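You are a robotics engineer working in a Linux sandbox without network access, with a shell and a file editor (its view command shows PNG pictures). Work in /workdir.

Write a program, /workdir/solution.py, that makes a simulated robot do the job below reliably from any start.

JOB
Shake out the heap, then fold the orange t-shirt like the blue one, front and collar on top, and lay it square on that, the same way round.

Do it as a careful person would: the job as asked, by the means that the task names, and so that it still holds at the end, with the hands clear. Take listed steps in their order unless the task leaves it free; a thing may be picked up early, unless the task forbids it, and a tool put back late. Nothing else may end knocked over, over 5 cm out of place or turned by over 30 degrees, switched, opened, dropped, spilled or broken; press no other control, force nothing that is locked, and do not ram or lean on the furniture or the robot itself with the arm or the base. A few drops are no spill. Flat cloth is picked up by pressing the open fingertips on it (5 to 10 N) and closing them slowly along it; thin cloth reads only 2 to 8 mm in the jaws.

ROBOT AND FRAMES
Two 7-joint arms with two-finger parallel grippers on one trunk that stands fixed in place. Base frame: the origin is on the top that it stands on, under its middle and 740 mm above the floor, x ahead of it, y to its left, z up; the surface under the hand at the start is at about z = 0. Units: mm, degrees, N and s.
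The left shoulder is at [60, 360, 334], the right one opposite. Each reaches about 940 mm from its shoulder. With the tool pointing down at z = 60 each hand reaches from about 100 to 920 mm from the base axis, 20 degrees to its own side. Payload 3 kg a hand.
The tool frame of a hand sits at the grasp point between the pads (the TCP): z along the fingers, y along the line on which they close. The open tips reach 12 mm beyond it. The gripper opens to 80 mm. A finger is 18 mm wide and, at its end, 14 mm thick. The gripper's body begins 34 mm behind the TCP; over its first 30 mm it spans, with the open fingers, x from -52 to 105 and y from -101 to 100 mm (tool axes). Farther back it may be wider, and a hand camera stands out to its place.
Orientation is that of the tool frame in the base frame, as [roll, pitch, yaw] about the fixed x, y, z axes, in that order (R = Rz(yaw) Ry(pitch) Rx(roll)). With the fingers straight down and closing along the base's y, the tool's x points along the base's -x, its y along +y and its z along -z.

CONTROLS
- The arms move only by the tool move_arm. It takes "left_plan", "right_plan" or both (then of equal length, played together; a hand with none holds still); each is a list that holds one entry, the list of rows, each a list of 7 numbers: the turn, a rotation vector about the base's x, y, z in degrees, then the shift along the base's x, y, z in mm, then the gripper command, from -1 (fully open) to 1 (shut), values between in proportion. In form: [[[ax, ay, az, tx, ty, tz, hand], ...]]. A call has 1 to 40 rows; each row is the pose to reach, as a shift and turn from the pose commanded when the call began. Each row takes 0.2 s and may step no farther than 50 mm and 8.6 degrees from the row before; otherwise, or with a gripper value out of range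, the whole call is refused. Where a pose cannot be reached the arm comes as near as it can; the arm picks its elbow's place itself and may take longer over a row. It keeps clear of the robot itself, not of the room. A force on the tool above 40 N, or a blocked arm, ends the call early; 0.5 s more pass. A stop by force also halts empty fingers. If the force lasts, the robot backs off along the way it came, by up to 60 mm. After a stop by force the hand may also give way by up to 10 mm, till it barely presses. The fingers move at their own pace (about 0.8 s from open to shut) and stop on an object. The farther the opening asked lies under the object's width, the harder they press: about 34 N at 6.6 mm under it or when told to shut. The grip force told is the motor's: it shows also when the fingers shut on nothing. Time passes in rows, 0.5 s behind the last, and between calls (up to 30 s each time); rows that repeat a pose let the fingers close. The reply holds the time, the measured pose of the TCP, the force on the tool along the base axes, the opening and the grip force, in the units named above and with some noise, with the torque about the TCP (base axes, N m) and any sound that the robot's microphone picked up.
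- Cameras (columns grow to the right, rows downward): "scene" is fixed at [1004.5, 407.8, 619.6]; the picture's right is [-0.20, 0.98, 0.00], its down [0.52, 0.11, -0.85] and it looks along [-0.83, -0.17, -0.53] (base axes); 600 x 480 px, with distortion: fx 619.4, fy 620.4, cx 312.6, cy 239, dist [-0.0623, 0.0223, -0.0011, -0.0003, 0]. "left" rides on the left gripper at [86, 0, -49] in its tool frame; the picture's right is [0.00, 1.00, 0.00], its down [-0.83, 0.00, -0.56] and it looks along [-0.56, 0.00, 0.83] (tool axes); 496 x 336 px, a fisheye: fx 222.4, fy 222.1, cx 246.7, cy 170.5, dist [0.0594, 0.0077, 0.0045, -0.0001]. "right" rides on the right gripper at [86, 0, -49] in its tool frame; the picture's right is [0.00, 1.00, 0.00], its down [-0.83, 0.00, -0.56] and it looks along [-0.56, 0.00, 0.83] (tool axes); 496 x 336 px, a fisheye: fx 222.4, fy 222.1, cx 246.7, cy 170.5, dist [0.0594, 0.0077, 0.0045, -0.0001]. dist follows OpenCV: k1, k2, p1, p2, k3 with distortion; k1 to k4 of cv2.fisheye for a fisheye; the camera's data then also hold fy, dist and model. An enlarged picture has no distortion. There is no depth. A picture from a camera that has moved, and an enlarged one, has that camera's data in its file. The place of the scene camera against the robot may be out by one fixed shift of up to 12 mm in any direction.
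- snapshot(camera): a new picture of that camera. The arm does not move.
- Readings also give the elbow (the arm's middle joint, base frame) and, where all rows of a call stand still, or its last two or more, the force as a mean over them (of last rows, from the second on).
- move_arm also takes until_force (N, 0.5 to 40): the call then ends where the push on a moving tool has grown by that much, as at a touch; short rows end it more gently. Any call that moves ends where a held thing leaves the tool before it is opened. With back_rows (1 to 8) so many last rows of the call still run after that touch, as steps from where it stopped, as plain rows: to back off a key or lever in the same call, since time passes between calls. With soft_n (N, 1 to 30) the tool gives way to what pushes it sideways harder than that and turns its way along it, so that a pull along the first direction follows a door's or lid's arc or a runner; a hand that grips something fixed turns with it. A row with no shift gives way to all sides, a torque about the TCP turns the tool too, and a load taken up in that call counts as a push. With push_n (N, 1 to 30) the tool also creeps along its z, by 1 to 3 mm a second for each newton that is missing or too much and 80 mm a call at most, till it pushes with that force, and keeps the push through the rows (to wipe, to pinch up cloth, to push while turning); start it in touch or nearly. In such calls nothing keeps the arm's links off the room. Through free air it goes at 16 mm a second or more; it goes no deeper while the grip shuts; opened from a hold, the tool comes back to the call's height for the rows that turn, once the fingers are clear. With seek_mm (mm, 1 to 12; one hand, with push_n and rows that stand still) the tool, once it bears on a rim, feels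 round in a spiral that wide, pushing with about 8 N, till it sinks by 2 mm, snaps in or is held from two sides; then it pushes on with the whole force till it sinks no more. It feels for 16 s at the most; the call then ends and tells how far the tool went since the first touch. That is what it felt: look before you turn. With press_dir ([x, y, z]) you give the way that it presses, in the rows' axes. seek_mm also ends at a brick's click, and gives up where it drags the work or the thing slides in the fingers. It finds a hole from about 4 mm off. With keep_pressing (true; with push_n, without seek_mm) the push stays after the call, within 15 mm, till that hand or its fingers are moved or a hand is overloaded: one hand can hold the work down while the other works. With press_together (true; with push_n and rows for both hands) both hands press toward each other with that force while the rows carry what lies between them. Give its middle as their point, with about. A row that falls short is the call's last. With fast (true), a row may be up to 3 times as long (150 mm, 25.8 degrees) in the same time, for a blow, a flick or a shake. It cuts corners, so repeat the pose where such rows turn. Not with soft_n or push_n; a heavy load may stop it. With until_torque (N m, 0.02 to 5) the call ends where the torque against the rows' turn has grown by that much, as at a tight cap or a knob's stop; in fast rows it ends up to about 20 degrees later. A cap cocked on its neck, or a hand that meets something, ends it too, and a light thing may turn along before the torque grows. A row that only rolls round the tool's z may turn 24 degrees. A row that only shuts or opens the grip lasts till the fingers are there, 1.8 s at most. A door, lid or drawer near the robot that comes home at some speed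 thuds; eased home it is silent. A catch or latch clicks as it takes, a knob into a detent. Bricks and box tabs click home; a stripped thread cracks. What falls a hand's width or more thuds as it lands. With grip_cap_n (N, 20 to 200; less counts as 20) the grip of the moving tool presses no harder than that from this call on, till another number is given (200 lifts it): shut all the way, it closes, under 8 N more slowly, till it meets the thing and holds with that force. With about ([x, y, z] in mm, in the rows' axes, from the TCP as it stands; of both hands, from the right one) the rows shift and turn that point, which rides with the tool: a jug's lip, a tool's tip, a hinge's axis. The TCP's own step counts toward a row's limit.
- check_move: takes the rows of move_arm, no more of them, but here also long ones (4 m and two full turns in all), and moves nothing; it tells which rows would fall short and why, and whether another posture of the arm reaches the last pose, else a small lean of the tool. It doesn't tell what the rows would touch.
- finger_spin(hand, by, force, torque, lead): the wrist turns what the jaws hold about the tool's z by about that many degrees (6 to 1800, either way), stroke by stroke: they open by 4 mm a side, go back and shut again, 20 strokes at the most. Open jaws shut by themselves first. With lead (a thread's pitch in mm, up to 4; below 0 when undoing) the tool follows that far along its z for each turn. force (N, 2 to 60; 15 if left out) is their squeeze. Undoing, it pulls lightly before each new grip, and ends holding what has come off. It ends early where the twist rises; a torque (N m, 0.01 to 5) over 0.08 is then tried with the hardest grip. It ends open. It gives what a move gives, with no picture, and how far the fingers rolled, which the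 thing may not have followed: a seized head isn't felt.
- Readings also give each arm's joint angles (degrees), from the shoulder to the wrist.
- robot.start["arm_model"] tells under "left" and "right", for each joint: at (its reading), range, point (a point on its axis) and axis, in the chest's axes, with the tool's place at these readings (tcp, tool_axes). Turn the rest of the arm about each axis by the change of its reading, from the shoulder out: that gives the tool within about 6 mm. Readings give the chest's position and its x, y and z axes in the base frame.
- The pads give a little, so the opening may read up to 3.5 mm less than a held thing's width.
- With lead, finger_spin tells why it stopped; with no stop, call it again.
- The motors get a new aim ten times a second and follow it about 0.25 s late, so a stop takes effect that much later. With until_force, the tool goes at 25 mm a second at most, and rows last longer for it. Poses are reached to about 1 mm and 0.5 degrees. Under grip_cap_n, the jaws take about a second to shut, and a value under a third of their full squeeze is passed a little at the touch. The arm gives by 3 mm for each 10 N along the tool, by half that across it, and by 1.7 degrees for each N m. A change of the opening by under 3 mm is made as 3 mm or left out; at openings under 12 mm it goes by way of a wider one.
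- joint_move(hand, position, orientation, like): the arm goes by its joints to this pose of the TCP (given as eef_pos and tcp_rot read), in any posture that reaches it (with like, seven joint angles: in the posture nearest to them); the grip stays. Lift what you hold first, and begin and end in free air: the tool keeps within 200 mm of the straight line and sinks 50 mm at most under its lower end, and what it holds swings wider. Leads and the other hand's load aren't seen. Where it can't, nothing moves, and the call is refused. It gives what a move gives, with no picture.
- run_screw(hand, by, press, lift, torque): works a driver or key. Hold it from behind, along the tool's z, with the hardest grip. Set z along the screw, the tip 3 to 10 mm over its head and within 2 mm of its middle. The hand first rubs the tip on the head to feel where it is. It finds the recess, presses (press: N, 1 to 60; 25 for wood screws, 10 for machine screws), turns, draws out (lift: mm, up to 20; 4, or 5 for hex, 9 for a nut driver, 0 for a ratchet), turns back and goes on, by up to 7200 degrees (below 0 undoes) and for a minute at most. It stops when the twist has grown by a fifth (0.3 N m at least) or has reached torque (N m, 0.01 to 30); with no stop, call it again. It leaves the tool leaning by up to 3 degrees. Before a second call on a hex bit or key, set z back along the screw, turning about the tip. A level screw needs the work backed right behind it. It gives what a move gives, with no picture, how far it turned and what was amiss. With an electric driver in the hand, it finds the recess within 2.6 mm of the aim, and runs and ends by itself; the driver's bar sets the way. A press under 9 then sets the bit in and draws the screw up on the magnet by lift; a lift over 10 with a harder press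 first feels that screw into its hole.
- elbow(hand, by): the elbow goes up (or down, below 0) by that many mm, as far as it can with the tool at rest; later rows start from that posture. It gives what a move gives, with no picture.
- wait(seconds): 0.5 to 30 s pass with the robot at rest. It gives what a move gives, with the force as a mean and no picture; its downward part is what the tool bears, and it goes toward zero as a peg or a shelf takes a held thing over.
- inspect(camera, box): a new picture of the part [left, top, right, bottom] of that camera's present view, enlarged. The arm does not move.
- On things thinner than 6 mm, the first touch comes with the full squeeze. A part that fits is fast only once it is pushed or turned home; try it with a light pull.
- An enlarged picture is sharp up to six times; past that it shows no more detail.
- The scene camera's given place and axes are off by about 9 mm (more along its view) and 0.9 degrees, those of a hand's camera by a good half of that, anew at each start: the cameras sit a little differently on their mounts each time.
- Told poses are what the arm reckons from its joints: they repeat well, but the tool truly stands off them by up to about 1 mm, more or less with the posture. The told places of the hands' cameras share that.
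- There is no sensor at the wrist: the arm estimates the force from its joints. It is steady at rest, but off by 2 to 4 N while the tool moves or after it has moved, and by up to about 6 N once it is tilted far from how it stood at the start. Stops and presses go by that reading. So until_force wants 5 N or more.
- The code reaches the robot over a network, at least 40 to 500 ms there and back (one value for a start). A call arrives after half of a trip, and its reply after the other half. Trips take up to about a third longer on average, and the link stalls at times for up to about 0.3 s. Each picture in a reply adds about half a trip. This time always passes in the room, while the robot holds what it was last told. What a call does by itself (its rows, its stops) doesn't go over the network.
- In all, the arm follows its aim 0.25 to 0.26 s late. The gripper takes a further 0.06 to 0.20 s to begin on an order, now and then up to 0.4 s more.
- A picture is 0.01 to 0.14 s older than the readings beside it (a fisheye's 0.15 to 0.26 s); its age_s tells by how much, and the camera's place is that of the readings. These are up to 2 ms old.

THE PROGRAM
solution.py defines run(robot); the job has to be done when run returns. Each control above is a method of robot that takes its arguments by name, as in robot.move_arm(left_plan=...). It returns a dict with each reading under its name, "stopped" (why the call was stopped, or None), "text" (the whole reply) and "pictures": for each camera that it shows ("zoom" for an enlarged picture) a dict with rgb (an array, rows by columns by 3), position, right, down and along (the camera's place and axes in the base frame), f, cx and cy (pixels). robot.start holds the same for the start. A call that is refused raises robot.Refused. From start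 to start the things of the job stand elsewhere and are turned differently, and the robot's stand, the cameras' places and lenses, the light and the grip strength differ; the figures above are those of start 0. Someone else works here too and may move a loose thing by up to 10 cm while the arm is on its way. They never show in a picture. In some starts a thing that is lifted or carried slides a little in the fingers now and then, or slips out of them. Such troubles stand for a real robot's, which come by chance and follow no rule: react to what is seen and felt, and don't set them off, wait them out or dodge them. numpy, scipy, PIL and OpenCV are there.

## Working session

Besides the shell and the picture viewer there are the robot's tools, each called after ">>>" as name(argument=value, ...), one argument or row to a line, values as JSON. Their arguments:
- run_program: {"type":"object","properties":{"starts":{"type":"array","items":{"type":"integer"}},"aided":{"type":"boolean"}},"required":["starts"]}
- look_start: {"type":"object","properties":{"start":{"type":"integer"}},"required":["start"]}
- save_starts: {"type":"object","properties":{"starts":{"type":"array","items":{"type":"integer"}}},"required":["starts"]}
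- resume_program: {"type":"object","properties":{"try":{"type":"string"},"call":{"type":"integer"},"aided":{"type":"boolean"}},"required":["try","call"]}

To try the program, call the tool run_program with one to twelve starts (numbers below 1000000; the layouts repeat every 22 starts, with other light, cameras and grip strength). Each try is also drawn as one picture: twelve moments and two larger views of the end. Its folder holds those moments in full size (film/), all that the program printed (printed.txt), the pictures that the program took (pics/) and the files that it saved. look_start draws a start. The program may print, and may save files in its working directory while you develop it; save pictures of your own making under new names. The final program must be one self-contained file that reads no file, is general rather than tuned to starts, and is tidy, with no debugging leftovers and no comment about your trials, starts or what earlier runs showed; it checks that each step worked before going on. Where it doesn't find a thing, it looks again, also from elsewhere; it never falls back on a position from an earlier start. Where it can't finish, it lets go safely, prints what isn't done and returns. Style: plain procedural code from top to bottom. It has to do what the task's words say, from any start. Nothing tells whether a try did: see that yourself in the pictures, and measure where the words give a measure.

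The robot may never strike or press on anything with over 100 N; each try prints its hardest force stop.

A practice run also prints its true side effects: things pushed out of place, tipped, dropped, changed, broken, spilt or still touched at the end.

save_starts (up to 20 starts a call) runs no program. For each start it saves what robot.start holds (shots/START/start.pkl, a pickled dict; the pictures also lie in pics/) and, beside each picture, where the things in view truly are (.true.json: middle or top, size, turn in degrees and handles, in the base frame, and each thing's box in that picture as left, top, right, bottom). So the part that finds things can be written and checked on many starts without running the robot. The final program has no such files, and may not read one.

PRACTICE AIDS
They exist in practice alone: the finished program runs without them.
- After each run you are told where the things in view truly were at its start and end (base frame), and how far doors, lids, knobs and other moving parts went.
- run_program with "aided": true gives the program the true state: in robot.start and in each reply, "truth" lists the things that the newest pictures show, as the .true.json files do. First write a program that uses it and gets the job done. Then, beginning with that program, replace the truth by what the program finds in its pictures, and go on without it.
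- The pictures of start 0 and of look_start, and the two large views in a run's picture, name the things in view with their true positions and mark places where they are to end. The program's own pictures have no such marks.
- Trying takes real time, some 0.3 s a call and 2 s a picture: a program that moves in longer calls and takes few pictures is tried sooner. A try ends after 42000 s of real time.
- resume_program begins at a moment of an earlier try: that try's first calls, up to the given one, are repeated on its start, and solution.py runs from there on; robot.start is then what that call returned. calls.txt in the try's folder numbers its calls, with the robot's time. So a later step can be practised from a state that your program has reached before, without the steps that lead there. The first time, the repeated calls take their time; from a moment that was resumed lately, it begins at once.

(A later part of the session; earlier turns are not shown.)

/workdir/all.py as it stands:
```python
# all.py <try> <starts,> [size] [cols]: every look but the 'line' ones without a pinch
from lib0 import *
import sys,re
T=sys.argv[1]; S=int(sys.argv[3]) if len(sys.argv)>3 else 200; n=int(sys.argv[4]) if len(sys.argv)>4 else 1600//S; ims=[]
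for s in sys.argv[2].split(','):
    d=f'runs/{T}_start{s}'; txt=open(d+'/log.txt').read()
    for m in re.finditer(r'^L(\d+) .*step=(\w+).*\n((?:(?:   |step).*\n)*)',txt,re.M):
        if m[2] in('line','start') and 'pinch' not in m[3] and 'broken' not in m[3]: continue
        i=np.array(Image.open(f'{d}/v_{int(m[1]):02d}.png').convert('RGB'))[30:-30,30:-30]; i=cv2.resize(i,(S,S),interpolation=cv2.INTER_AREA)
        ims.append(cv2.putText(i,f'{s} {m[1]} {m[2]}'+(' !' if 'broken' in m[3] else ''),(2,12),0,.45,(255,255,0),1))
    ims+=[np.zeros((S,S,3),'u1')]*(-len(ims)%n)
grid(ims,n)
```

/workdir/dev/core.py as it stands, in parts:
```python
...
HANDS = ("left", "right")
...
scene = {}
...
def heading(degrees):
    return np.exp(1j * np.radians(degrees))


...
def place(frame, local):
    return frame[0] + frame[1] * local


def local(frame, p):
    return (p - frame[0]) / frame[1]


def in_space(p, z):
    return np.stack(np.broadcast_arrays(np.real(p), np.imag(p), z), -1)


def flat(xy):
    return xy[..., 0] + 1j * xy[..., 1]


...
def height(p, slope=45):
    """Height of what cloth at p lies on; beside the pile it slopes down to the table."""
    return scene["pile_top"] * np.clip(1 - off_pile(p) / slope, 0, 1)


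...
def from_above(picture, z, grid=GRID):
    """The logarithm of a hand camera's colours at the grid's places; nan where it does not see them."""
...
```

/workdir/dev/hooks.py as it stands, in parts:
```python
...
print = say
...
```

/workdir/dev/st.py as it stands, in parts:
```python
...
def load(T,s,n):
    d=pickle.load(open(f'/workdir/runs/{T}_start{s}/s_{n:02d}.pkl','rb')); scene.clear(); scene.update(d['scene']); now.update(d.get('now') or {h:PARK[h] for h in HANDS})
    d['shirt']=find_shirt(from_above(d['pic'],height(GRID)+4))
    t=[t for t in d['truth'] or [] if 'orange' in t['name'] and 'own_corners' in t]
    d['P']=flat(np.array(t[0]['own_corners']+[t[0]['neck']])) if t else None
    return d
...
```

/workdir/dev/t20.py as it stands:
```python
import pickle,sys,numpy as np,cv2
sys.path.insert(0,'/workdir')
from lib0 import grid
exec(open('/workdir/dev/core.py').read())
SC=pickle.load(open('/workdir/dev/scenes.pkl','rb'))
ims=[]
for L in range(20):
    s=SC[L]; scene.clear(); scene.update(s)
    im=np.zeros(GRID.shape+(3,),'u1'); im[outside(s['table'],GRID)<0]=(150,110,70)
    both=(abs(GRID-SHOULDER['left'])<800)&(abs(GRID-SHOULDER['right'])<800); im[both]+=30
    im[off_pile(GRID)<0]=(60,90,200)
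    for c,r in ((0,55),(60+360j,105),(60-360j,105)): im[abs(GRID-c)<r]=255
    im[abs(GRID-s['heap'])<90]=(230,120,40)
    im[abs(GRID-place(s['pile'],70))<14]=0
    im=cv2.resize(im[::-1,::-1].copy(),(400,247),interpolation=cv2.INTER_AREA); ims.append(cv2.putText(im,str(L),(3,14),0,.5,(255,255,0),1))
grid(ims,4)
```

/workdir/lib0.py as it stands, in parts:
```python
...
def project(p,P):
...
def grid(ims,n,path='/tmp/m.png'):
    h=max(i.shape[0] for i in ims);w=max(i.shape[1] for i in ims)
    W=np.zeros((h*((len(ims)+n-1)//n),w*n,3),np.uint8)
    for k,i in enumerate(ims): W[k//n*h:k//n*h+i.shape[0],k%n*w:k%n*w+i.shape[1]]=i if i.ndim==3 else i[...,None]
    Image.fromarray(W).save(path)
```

View /tmp/m.png

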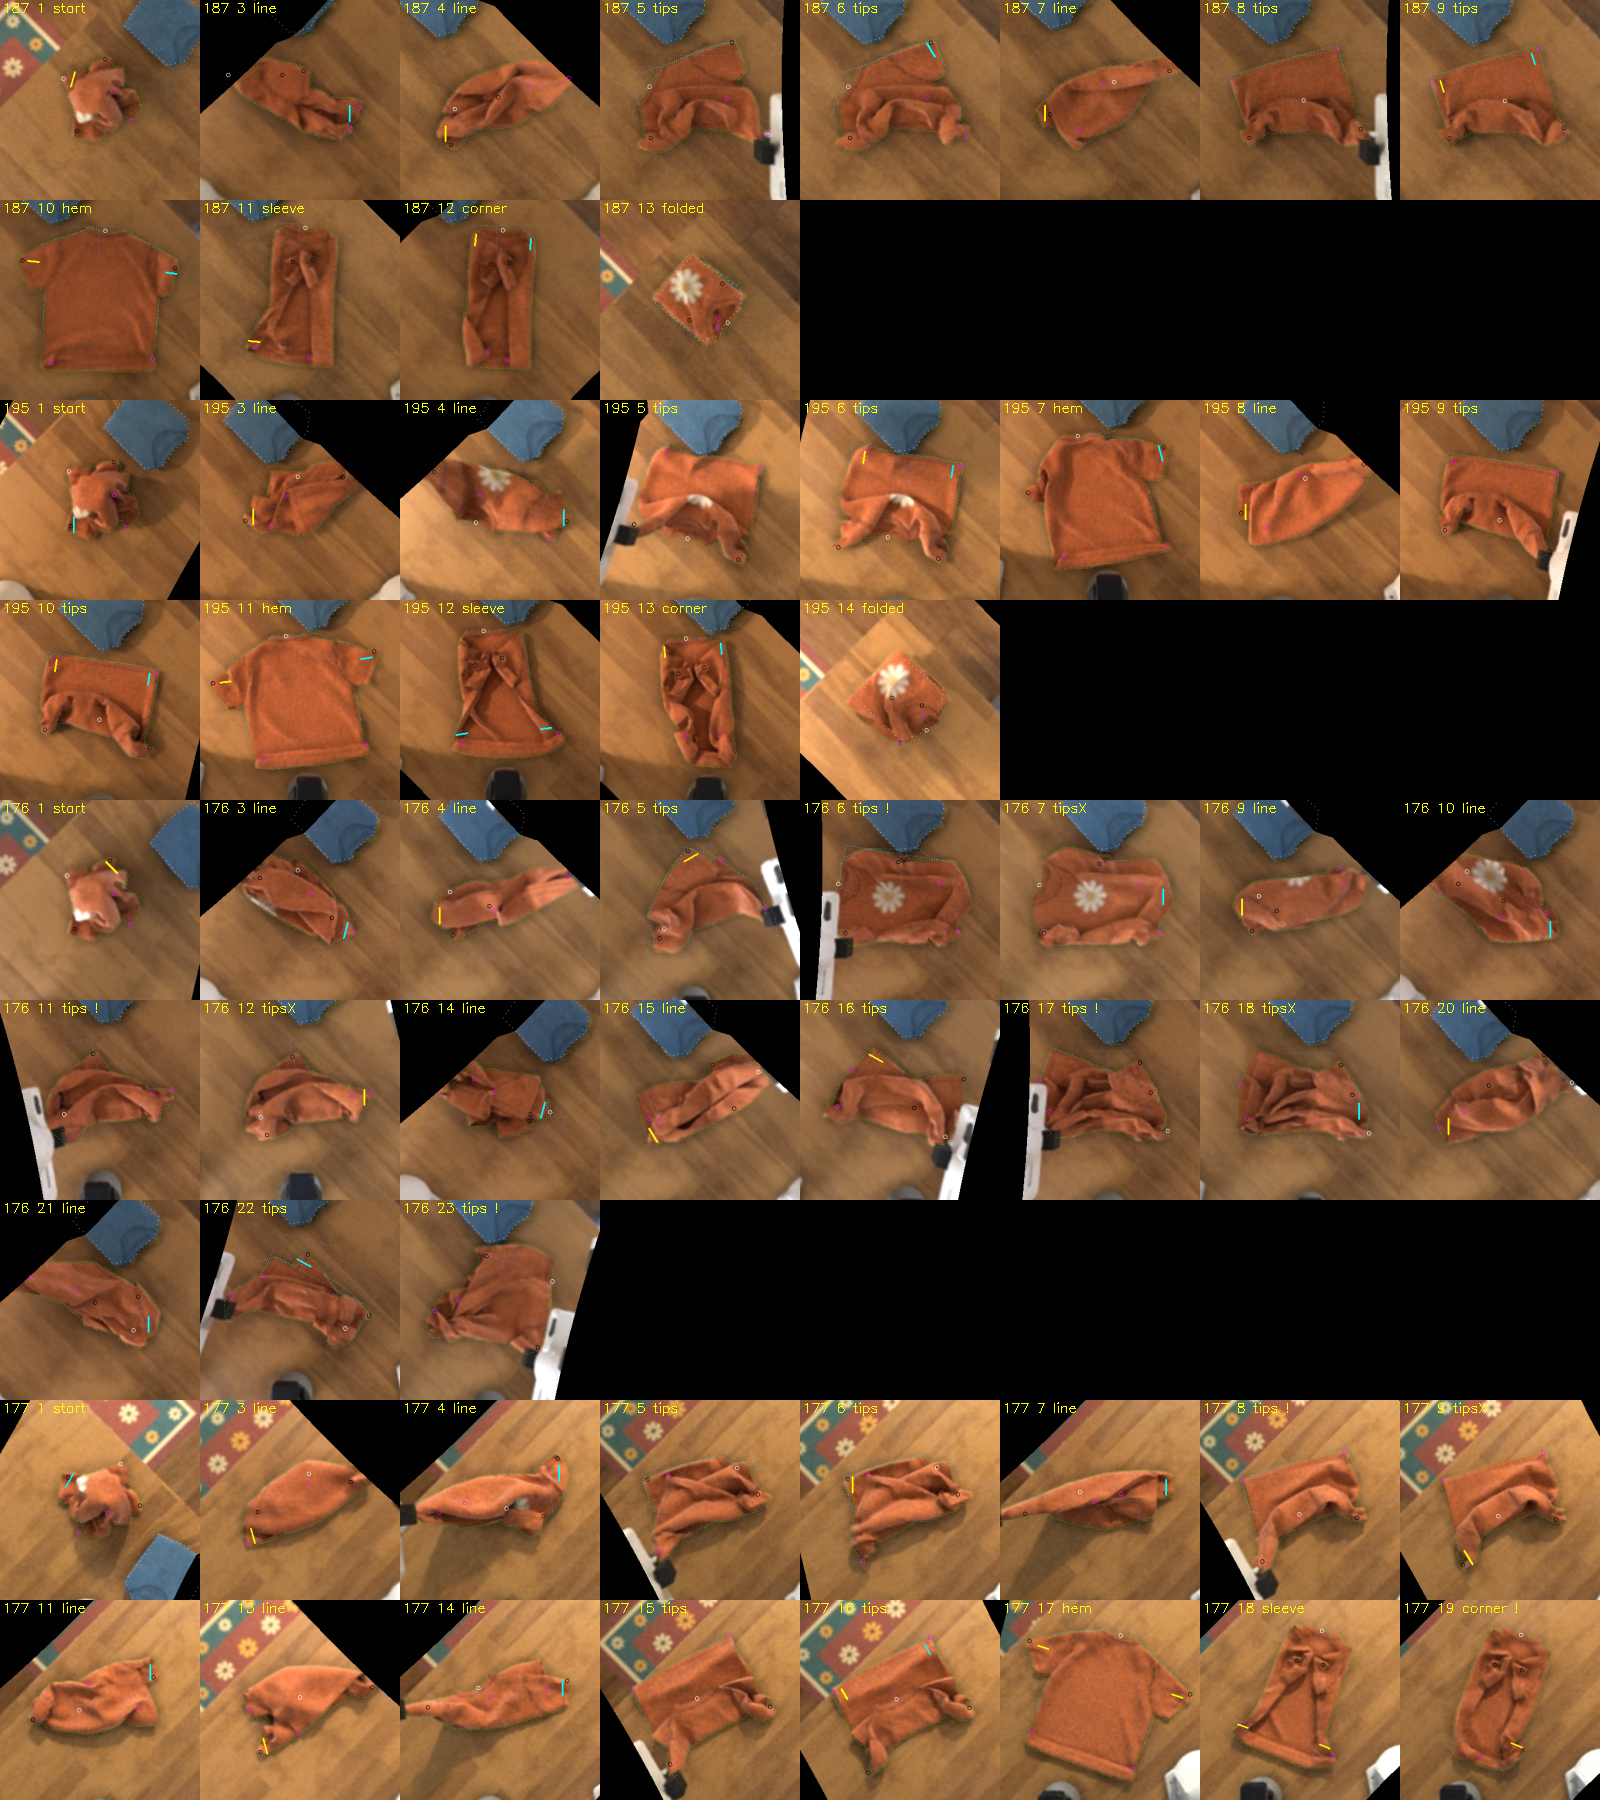

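```bash
cd /workdir && cat > /tmp/addsc.py <<'E'
import pickle,glob
SC=pickle.load(open('/workdir/dev/scenes.pkl','rb')); print(sorted(SC), SC[0].keys())
ALL=dict(SC)
for f in sorted(glob.glob('/workdir/runs/03[2-8]_start*/s_01.pkl')):
    L=int(f.split('start')[1].split('/')[0])%22
    if L not in ALL:
        s=pickle.load(open(f,'rb'))['scene']; s['heap']=s['shirt']; ALL[L]=s
print(sorted(ALL)); pickle.dump(ALL,open('/workdir/dev/scenes_all.pkl','wb'))
E
python3 /tmp/addsc.py && sed -i 's/scenes.pkl/scenes_all.pkl/; s/for L in range(20)/for L in sorted(SC)/' dev/t20.py && python3 dev/t20.py && echo drawn
```

```text
[0, 1, 2, 3, 4, 5, 6, 7, 9, 10, 12, 14, 19] dict_keys(['camera_error', 'pile_top', 'pile', 'table', 'wood', 'heap'])
[0, 1, 2, 3, 4, 5, 6, 7, 8, 9, 10, 11, 12, 14, 15, 17, 19]
drawn
```

View /tmp/m.png

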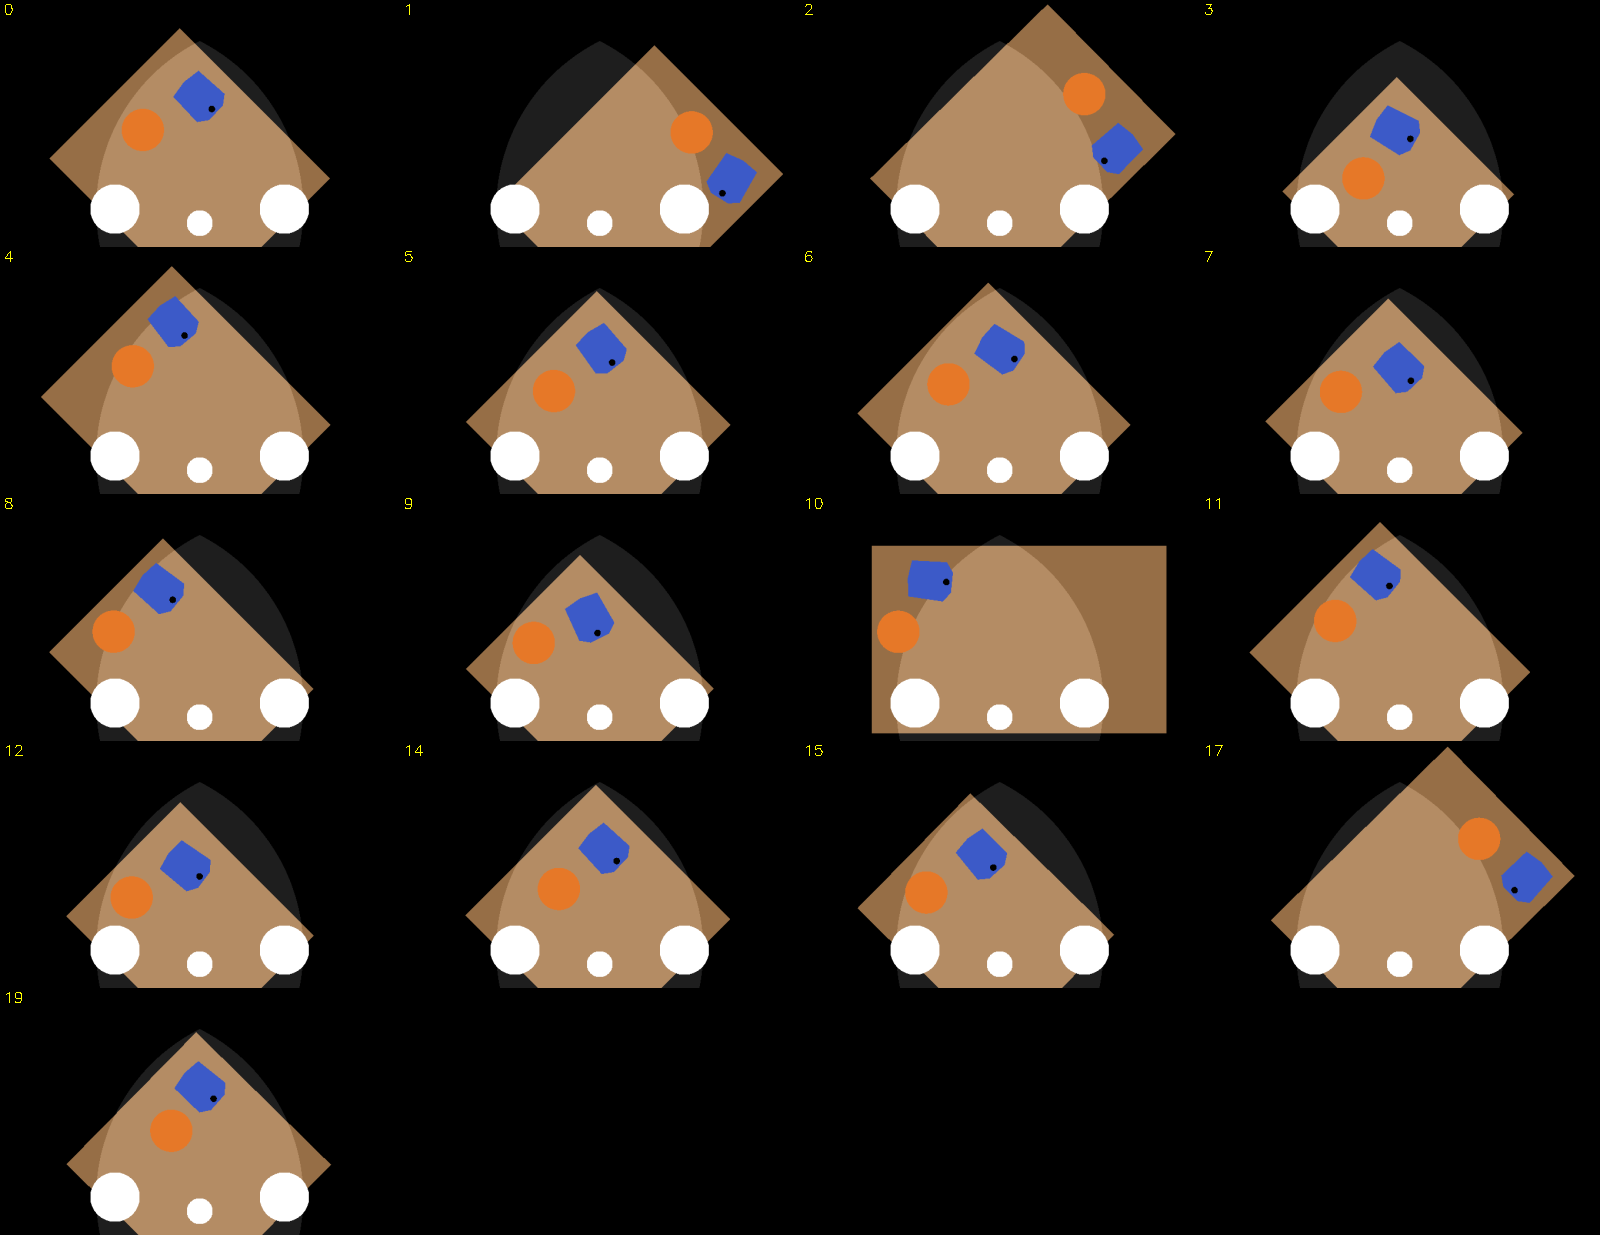

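```bash
cd /workdir && python3 all.py 038 179,183,185,190 200 && echo ok
```

```text
ok
```

View /tmp/m.png

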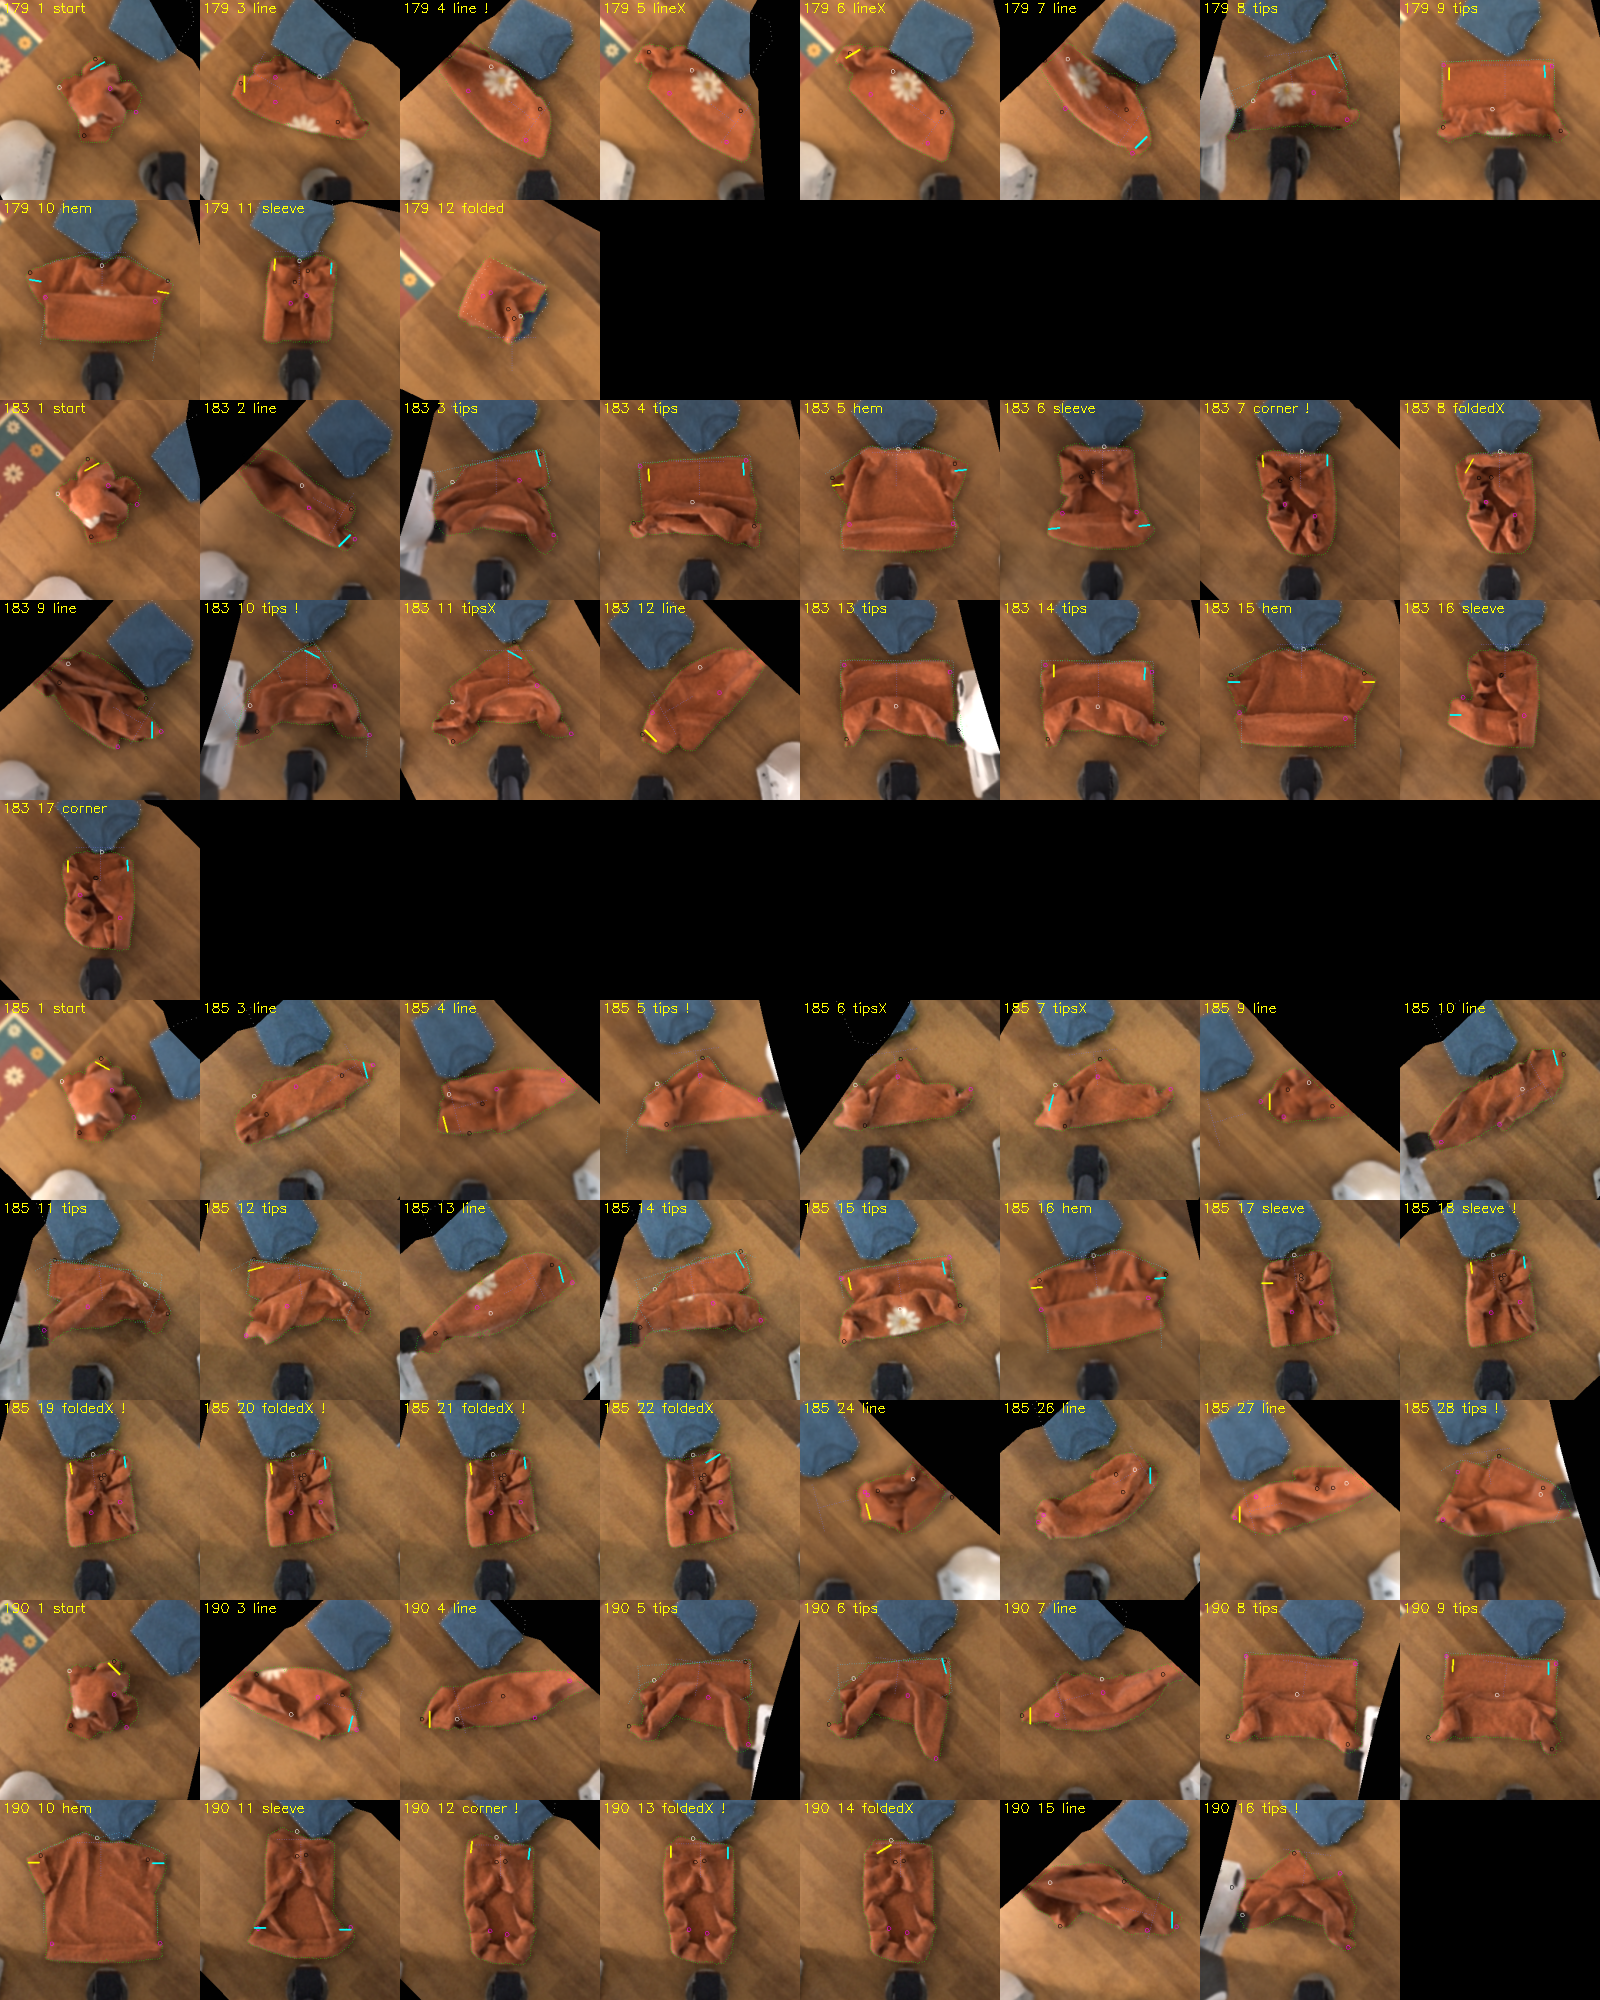

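```bash
cd /workdir && cat > dev/t21.py <<'E'
import sys; sys.path.insert(0,'/workdir')
from lib0 import grid
exec(open('/workdir/dev/st.py').read())
ims=[]
for f in sorted(glob.glob('/workdir/runs/036_start*/m_lay*.pkl'))[:24]:
    d=pickle.load(open(f,'rb')); scene.clear(); scene.update(d['scene']); fr=d['frame']
    g=place(fr,-250-300j+2*(np.arange(200)[:,None]+1j*np.arange(300)))
    pics=[p if 'hand' in p else {**p,'hand':h} for p,h in zip(d['pics'],HANDS)]
    v=[np.clip(np.exp(np.nan_to_num(from_above(p,height(g)+4,g)))*1.4,0,255).astype('u1')[::-1,::-1] for p in pics]
    im=np.hstack(v); q=local(fr,flat(d['now']['left']+d['now']['right'])/2)
    ims.append(cv2.putText(im.copy(),f"{f.split('start')[1][:14]} back {-q.real:.0f} z {d['now']['left'][2]:.0f}",(3,14),0,.5,(255,255,0),1))
print(len(ims)); grid(ims,3)
E
python3 dev/t21.py; cat dev/x36.py | head -60
```

```text
18
# experiment: design H with the frame from the truth
def held_pics(tag, frame):
    pics = [corrected(p) for p in snap(HANDS)]
    if not _MOCK:
        truth_now()
        if not _truth("orange"): now["robot"].snapshot(camera="left")
    say(f"   {tag}", _t(), _true_in(frame), _shape_in(frame), _hands(HANDS))
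    pickle.dump({"pics": pics, "scene": dict(scene), "frame": frame, "truth": _V.get("truth"), "now": {h: now[h] for h in HANDS}}, open(f"m_{tag}.pkl", "wb"))
_go = go
def go(ways, speed=45, *a, **k):
    if speed == 135 and _V.get("calm"): return
    return _go(ways, speed, *a, **k)
def lay_by_hem(grips, inward):
    pinch(grips, 30, inward)
    frame, laid, cost = toward_trunk(190)
    cost += crowding(frame, [25, 32 + 76j, -30 + 195j, -90 + 230j, -170 + 195j, -195 + 145j]) + pair_cost(frame, -50 + 72j)
    cost += sum(np.minimum(*(awkward(h, place(frame, -102 + s)) for h in HANDS)) for s in (160j, -160j)) + 3 * over(160 - laid)
    _V["hems"] = _V.get("hems", 0) + 1
    for k in range(2):
        _V["calm"] = k
        try: lay = shake_and_lay(HANDS, frame, laid, cost, HEM_DROP, (HEM_SPAN, HEM_SPAN))
        finally: _V["calm"] = 0
        held_pics(f"lay{_V['hems']}{k}", lay)
        if k == 0:
            go(holding(HANDS, place(lay, -125), HEM_DROP - 125, pair_angle(1j * lay[1]), HEM_SPAN)); held_pics(f"peel{_V['hems']}", lay)
    T = [t for t in _truth("orange") if "neck" in t]
    if T:
        neck = flat(np.array(T[0]["neck"])); d = unit(neck - place(lay, -334)); lay = (neck + 5 * d, d)
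        if local(lay, flat(np.array(T[0]["own_corners"][2]))).imag < 0: say("   FACE UP")
    fold_hem(lay)
_lift = lift
def lift(goals, speed):
    _lift(goals, speed)
    if _V["tag"] == "folded": held_pics("hang", scene["pile"])
_let_go = let_go
def let_go(hands, *a):
    if _V["tag"] == "folded": note("   laid", scene["pile"])
    _let_go(hands, *a)
VARIANTS = {0: {}}
LIMIT = 330
```

View /tmp/m.png

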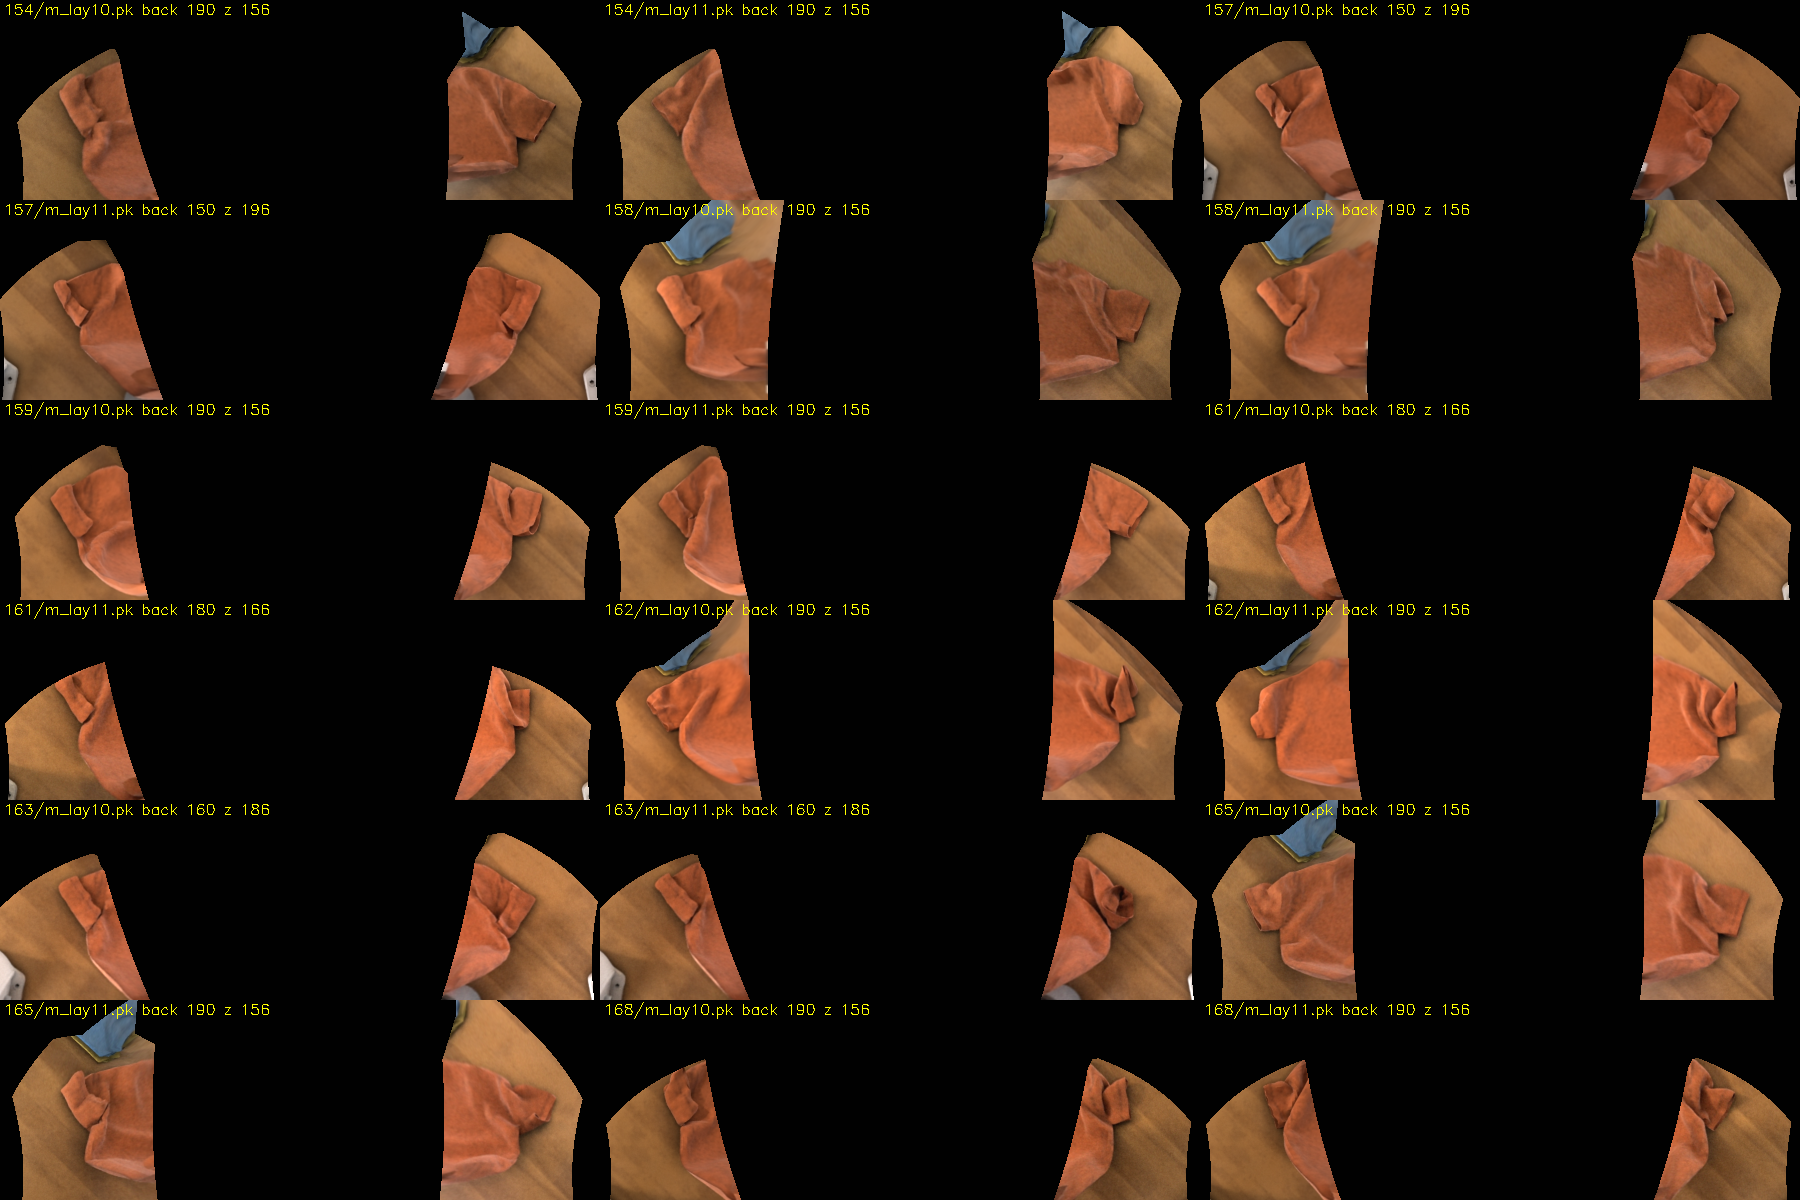

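```bash
cd /workdir && cat > dev/t22.py <<'E'
import sys; sys.path.insert(0,'/workdir')
from lib0 import grid,project
exec(open('/workdir/dev/st.py').read())
ims=[]
for s in (154,157,161,163,165,168):
    d=pickle.load(open(f'/workdir/runs/036_start{s}/m_lay10.pkl','rb')); fr=d['frame']
    for p in d['pics']:
        im=np.clip(p['rgb']*1.3,0,255).astype('u1').copy()
        u,v,_=project(p,in_space(place(fr,-145+43*heading(np.arange(0,360,10))),4))
        for a,b in zip(u,v): cv2.circle(im,(int(a),int(b)),1,(0,255,255),-1)
        ims.append(cv2.putText(im,f"{s} {d['now'][p['hand']].round()[:6]}",(3,14),0,.5,(255,255,0),1))
grid(ims,4)
E
python3 dev/t22.py
```

```text
(no output)
```

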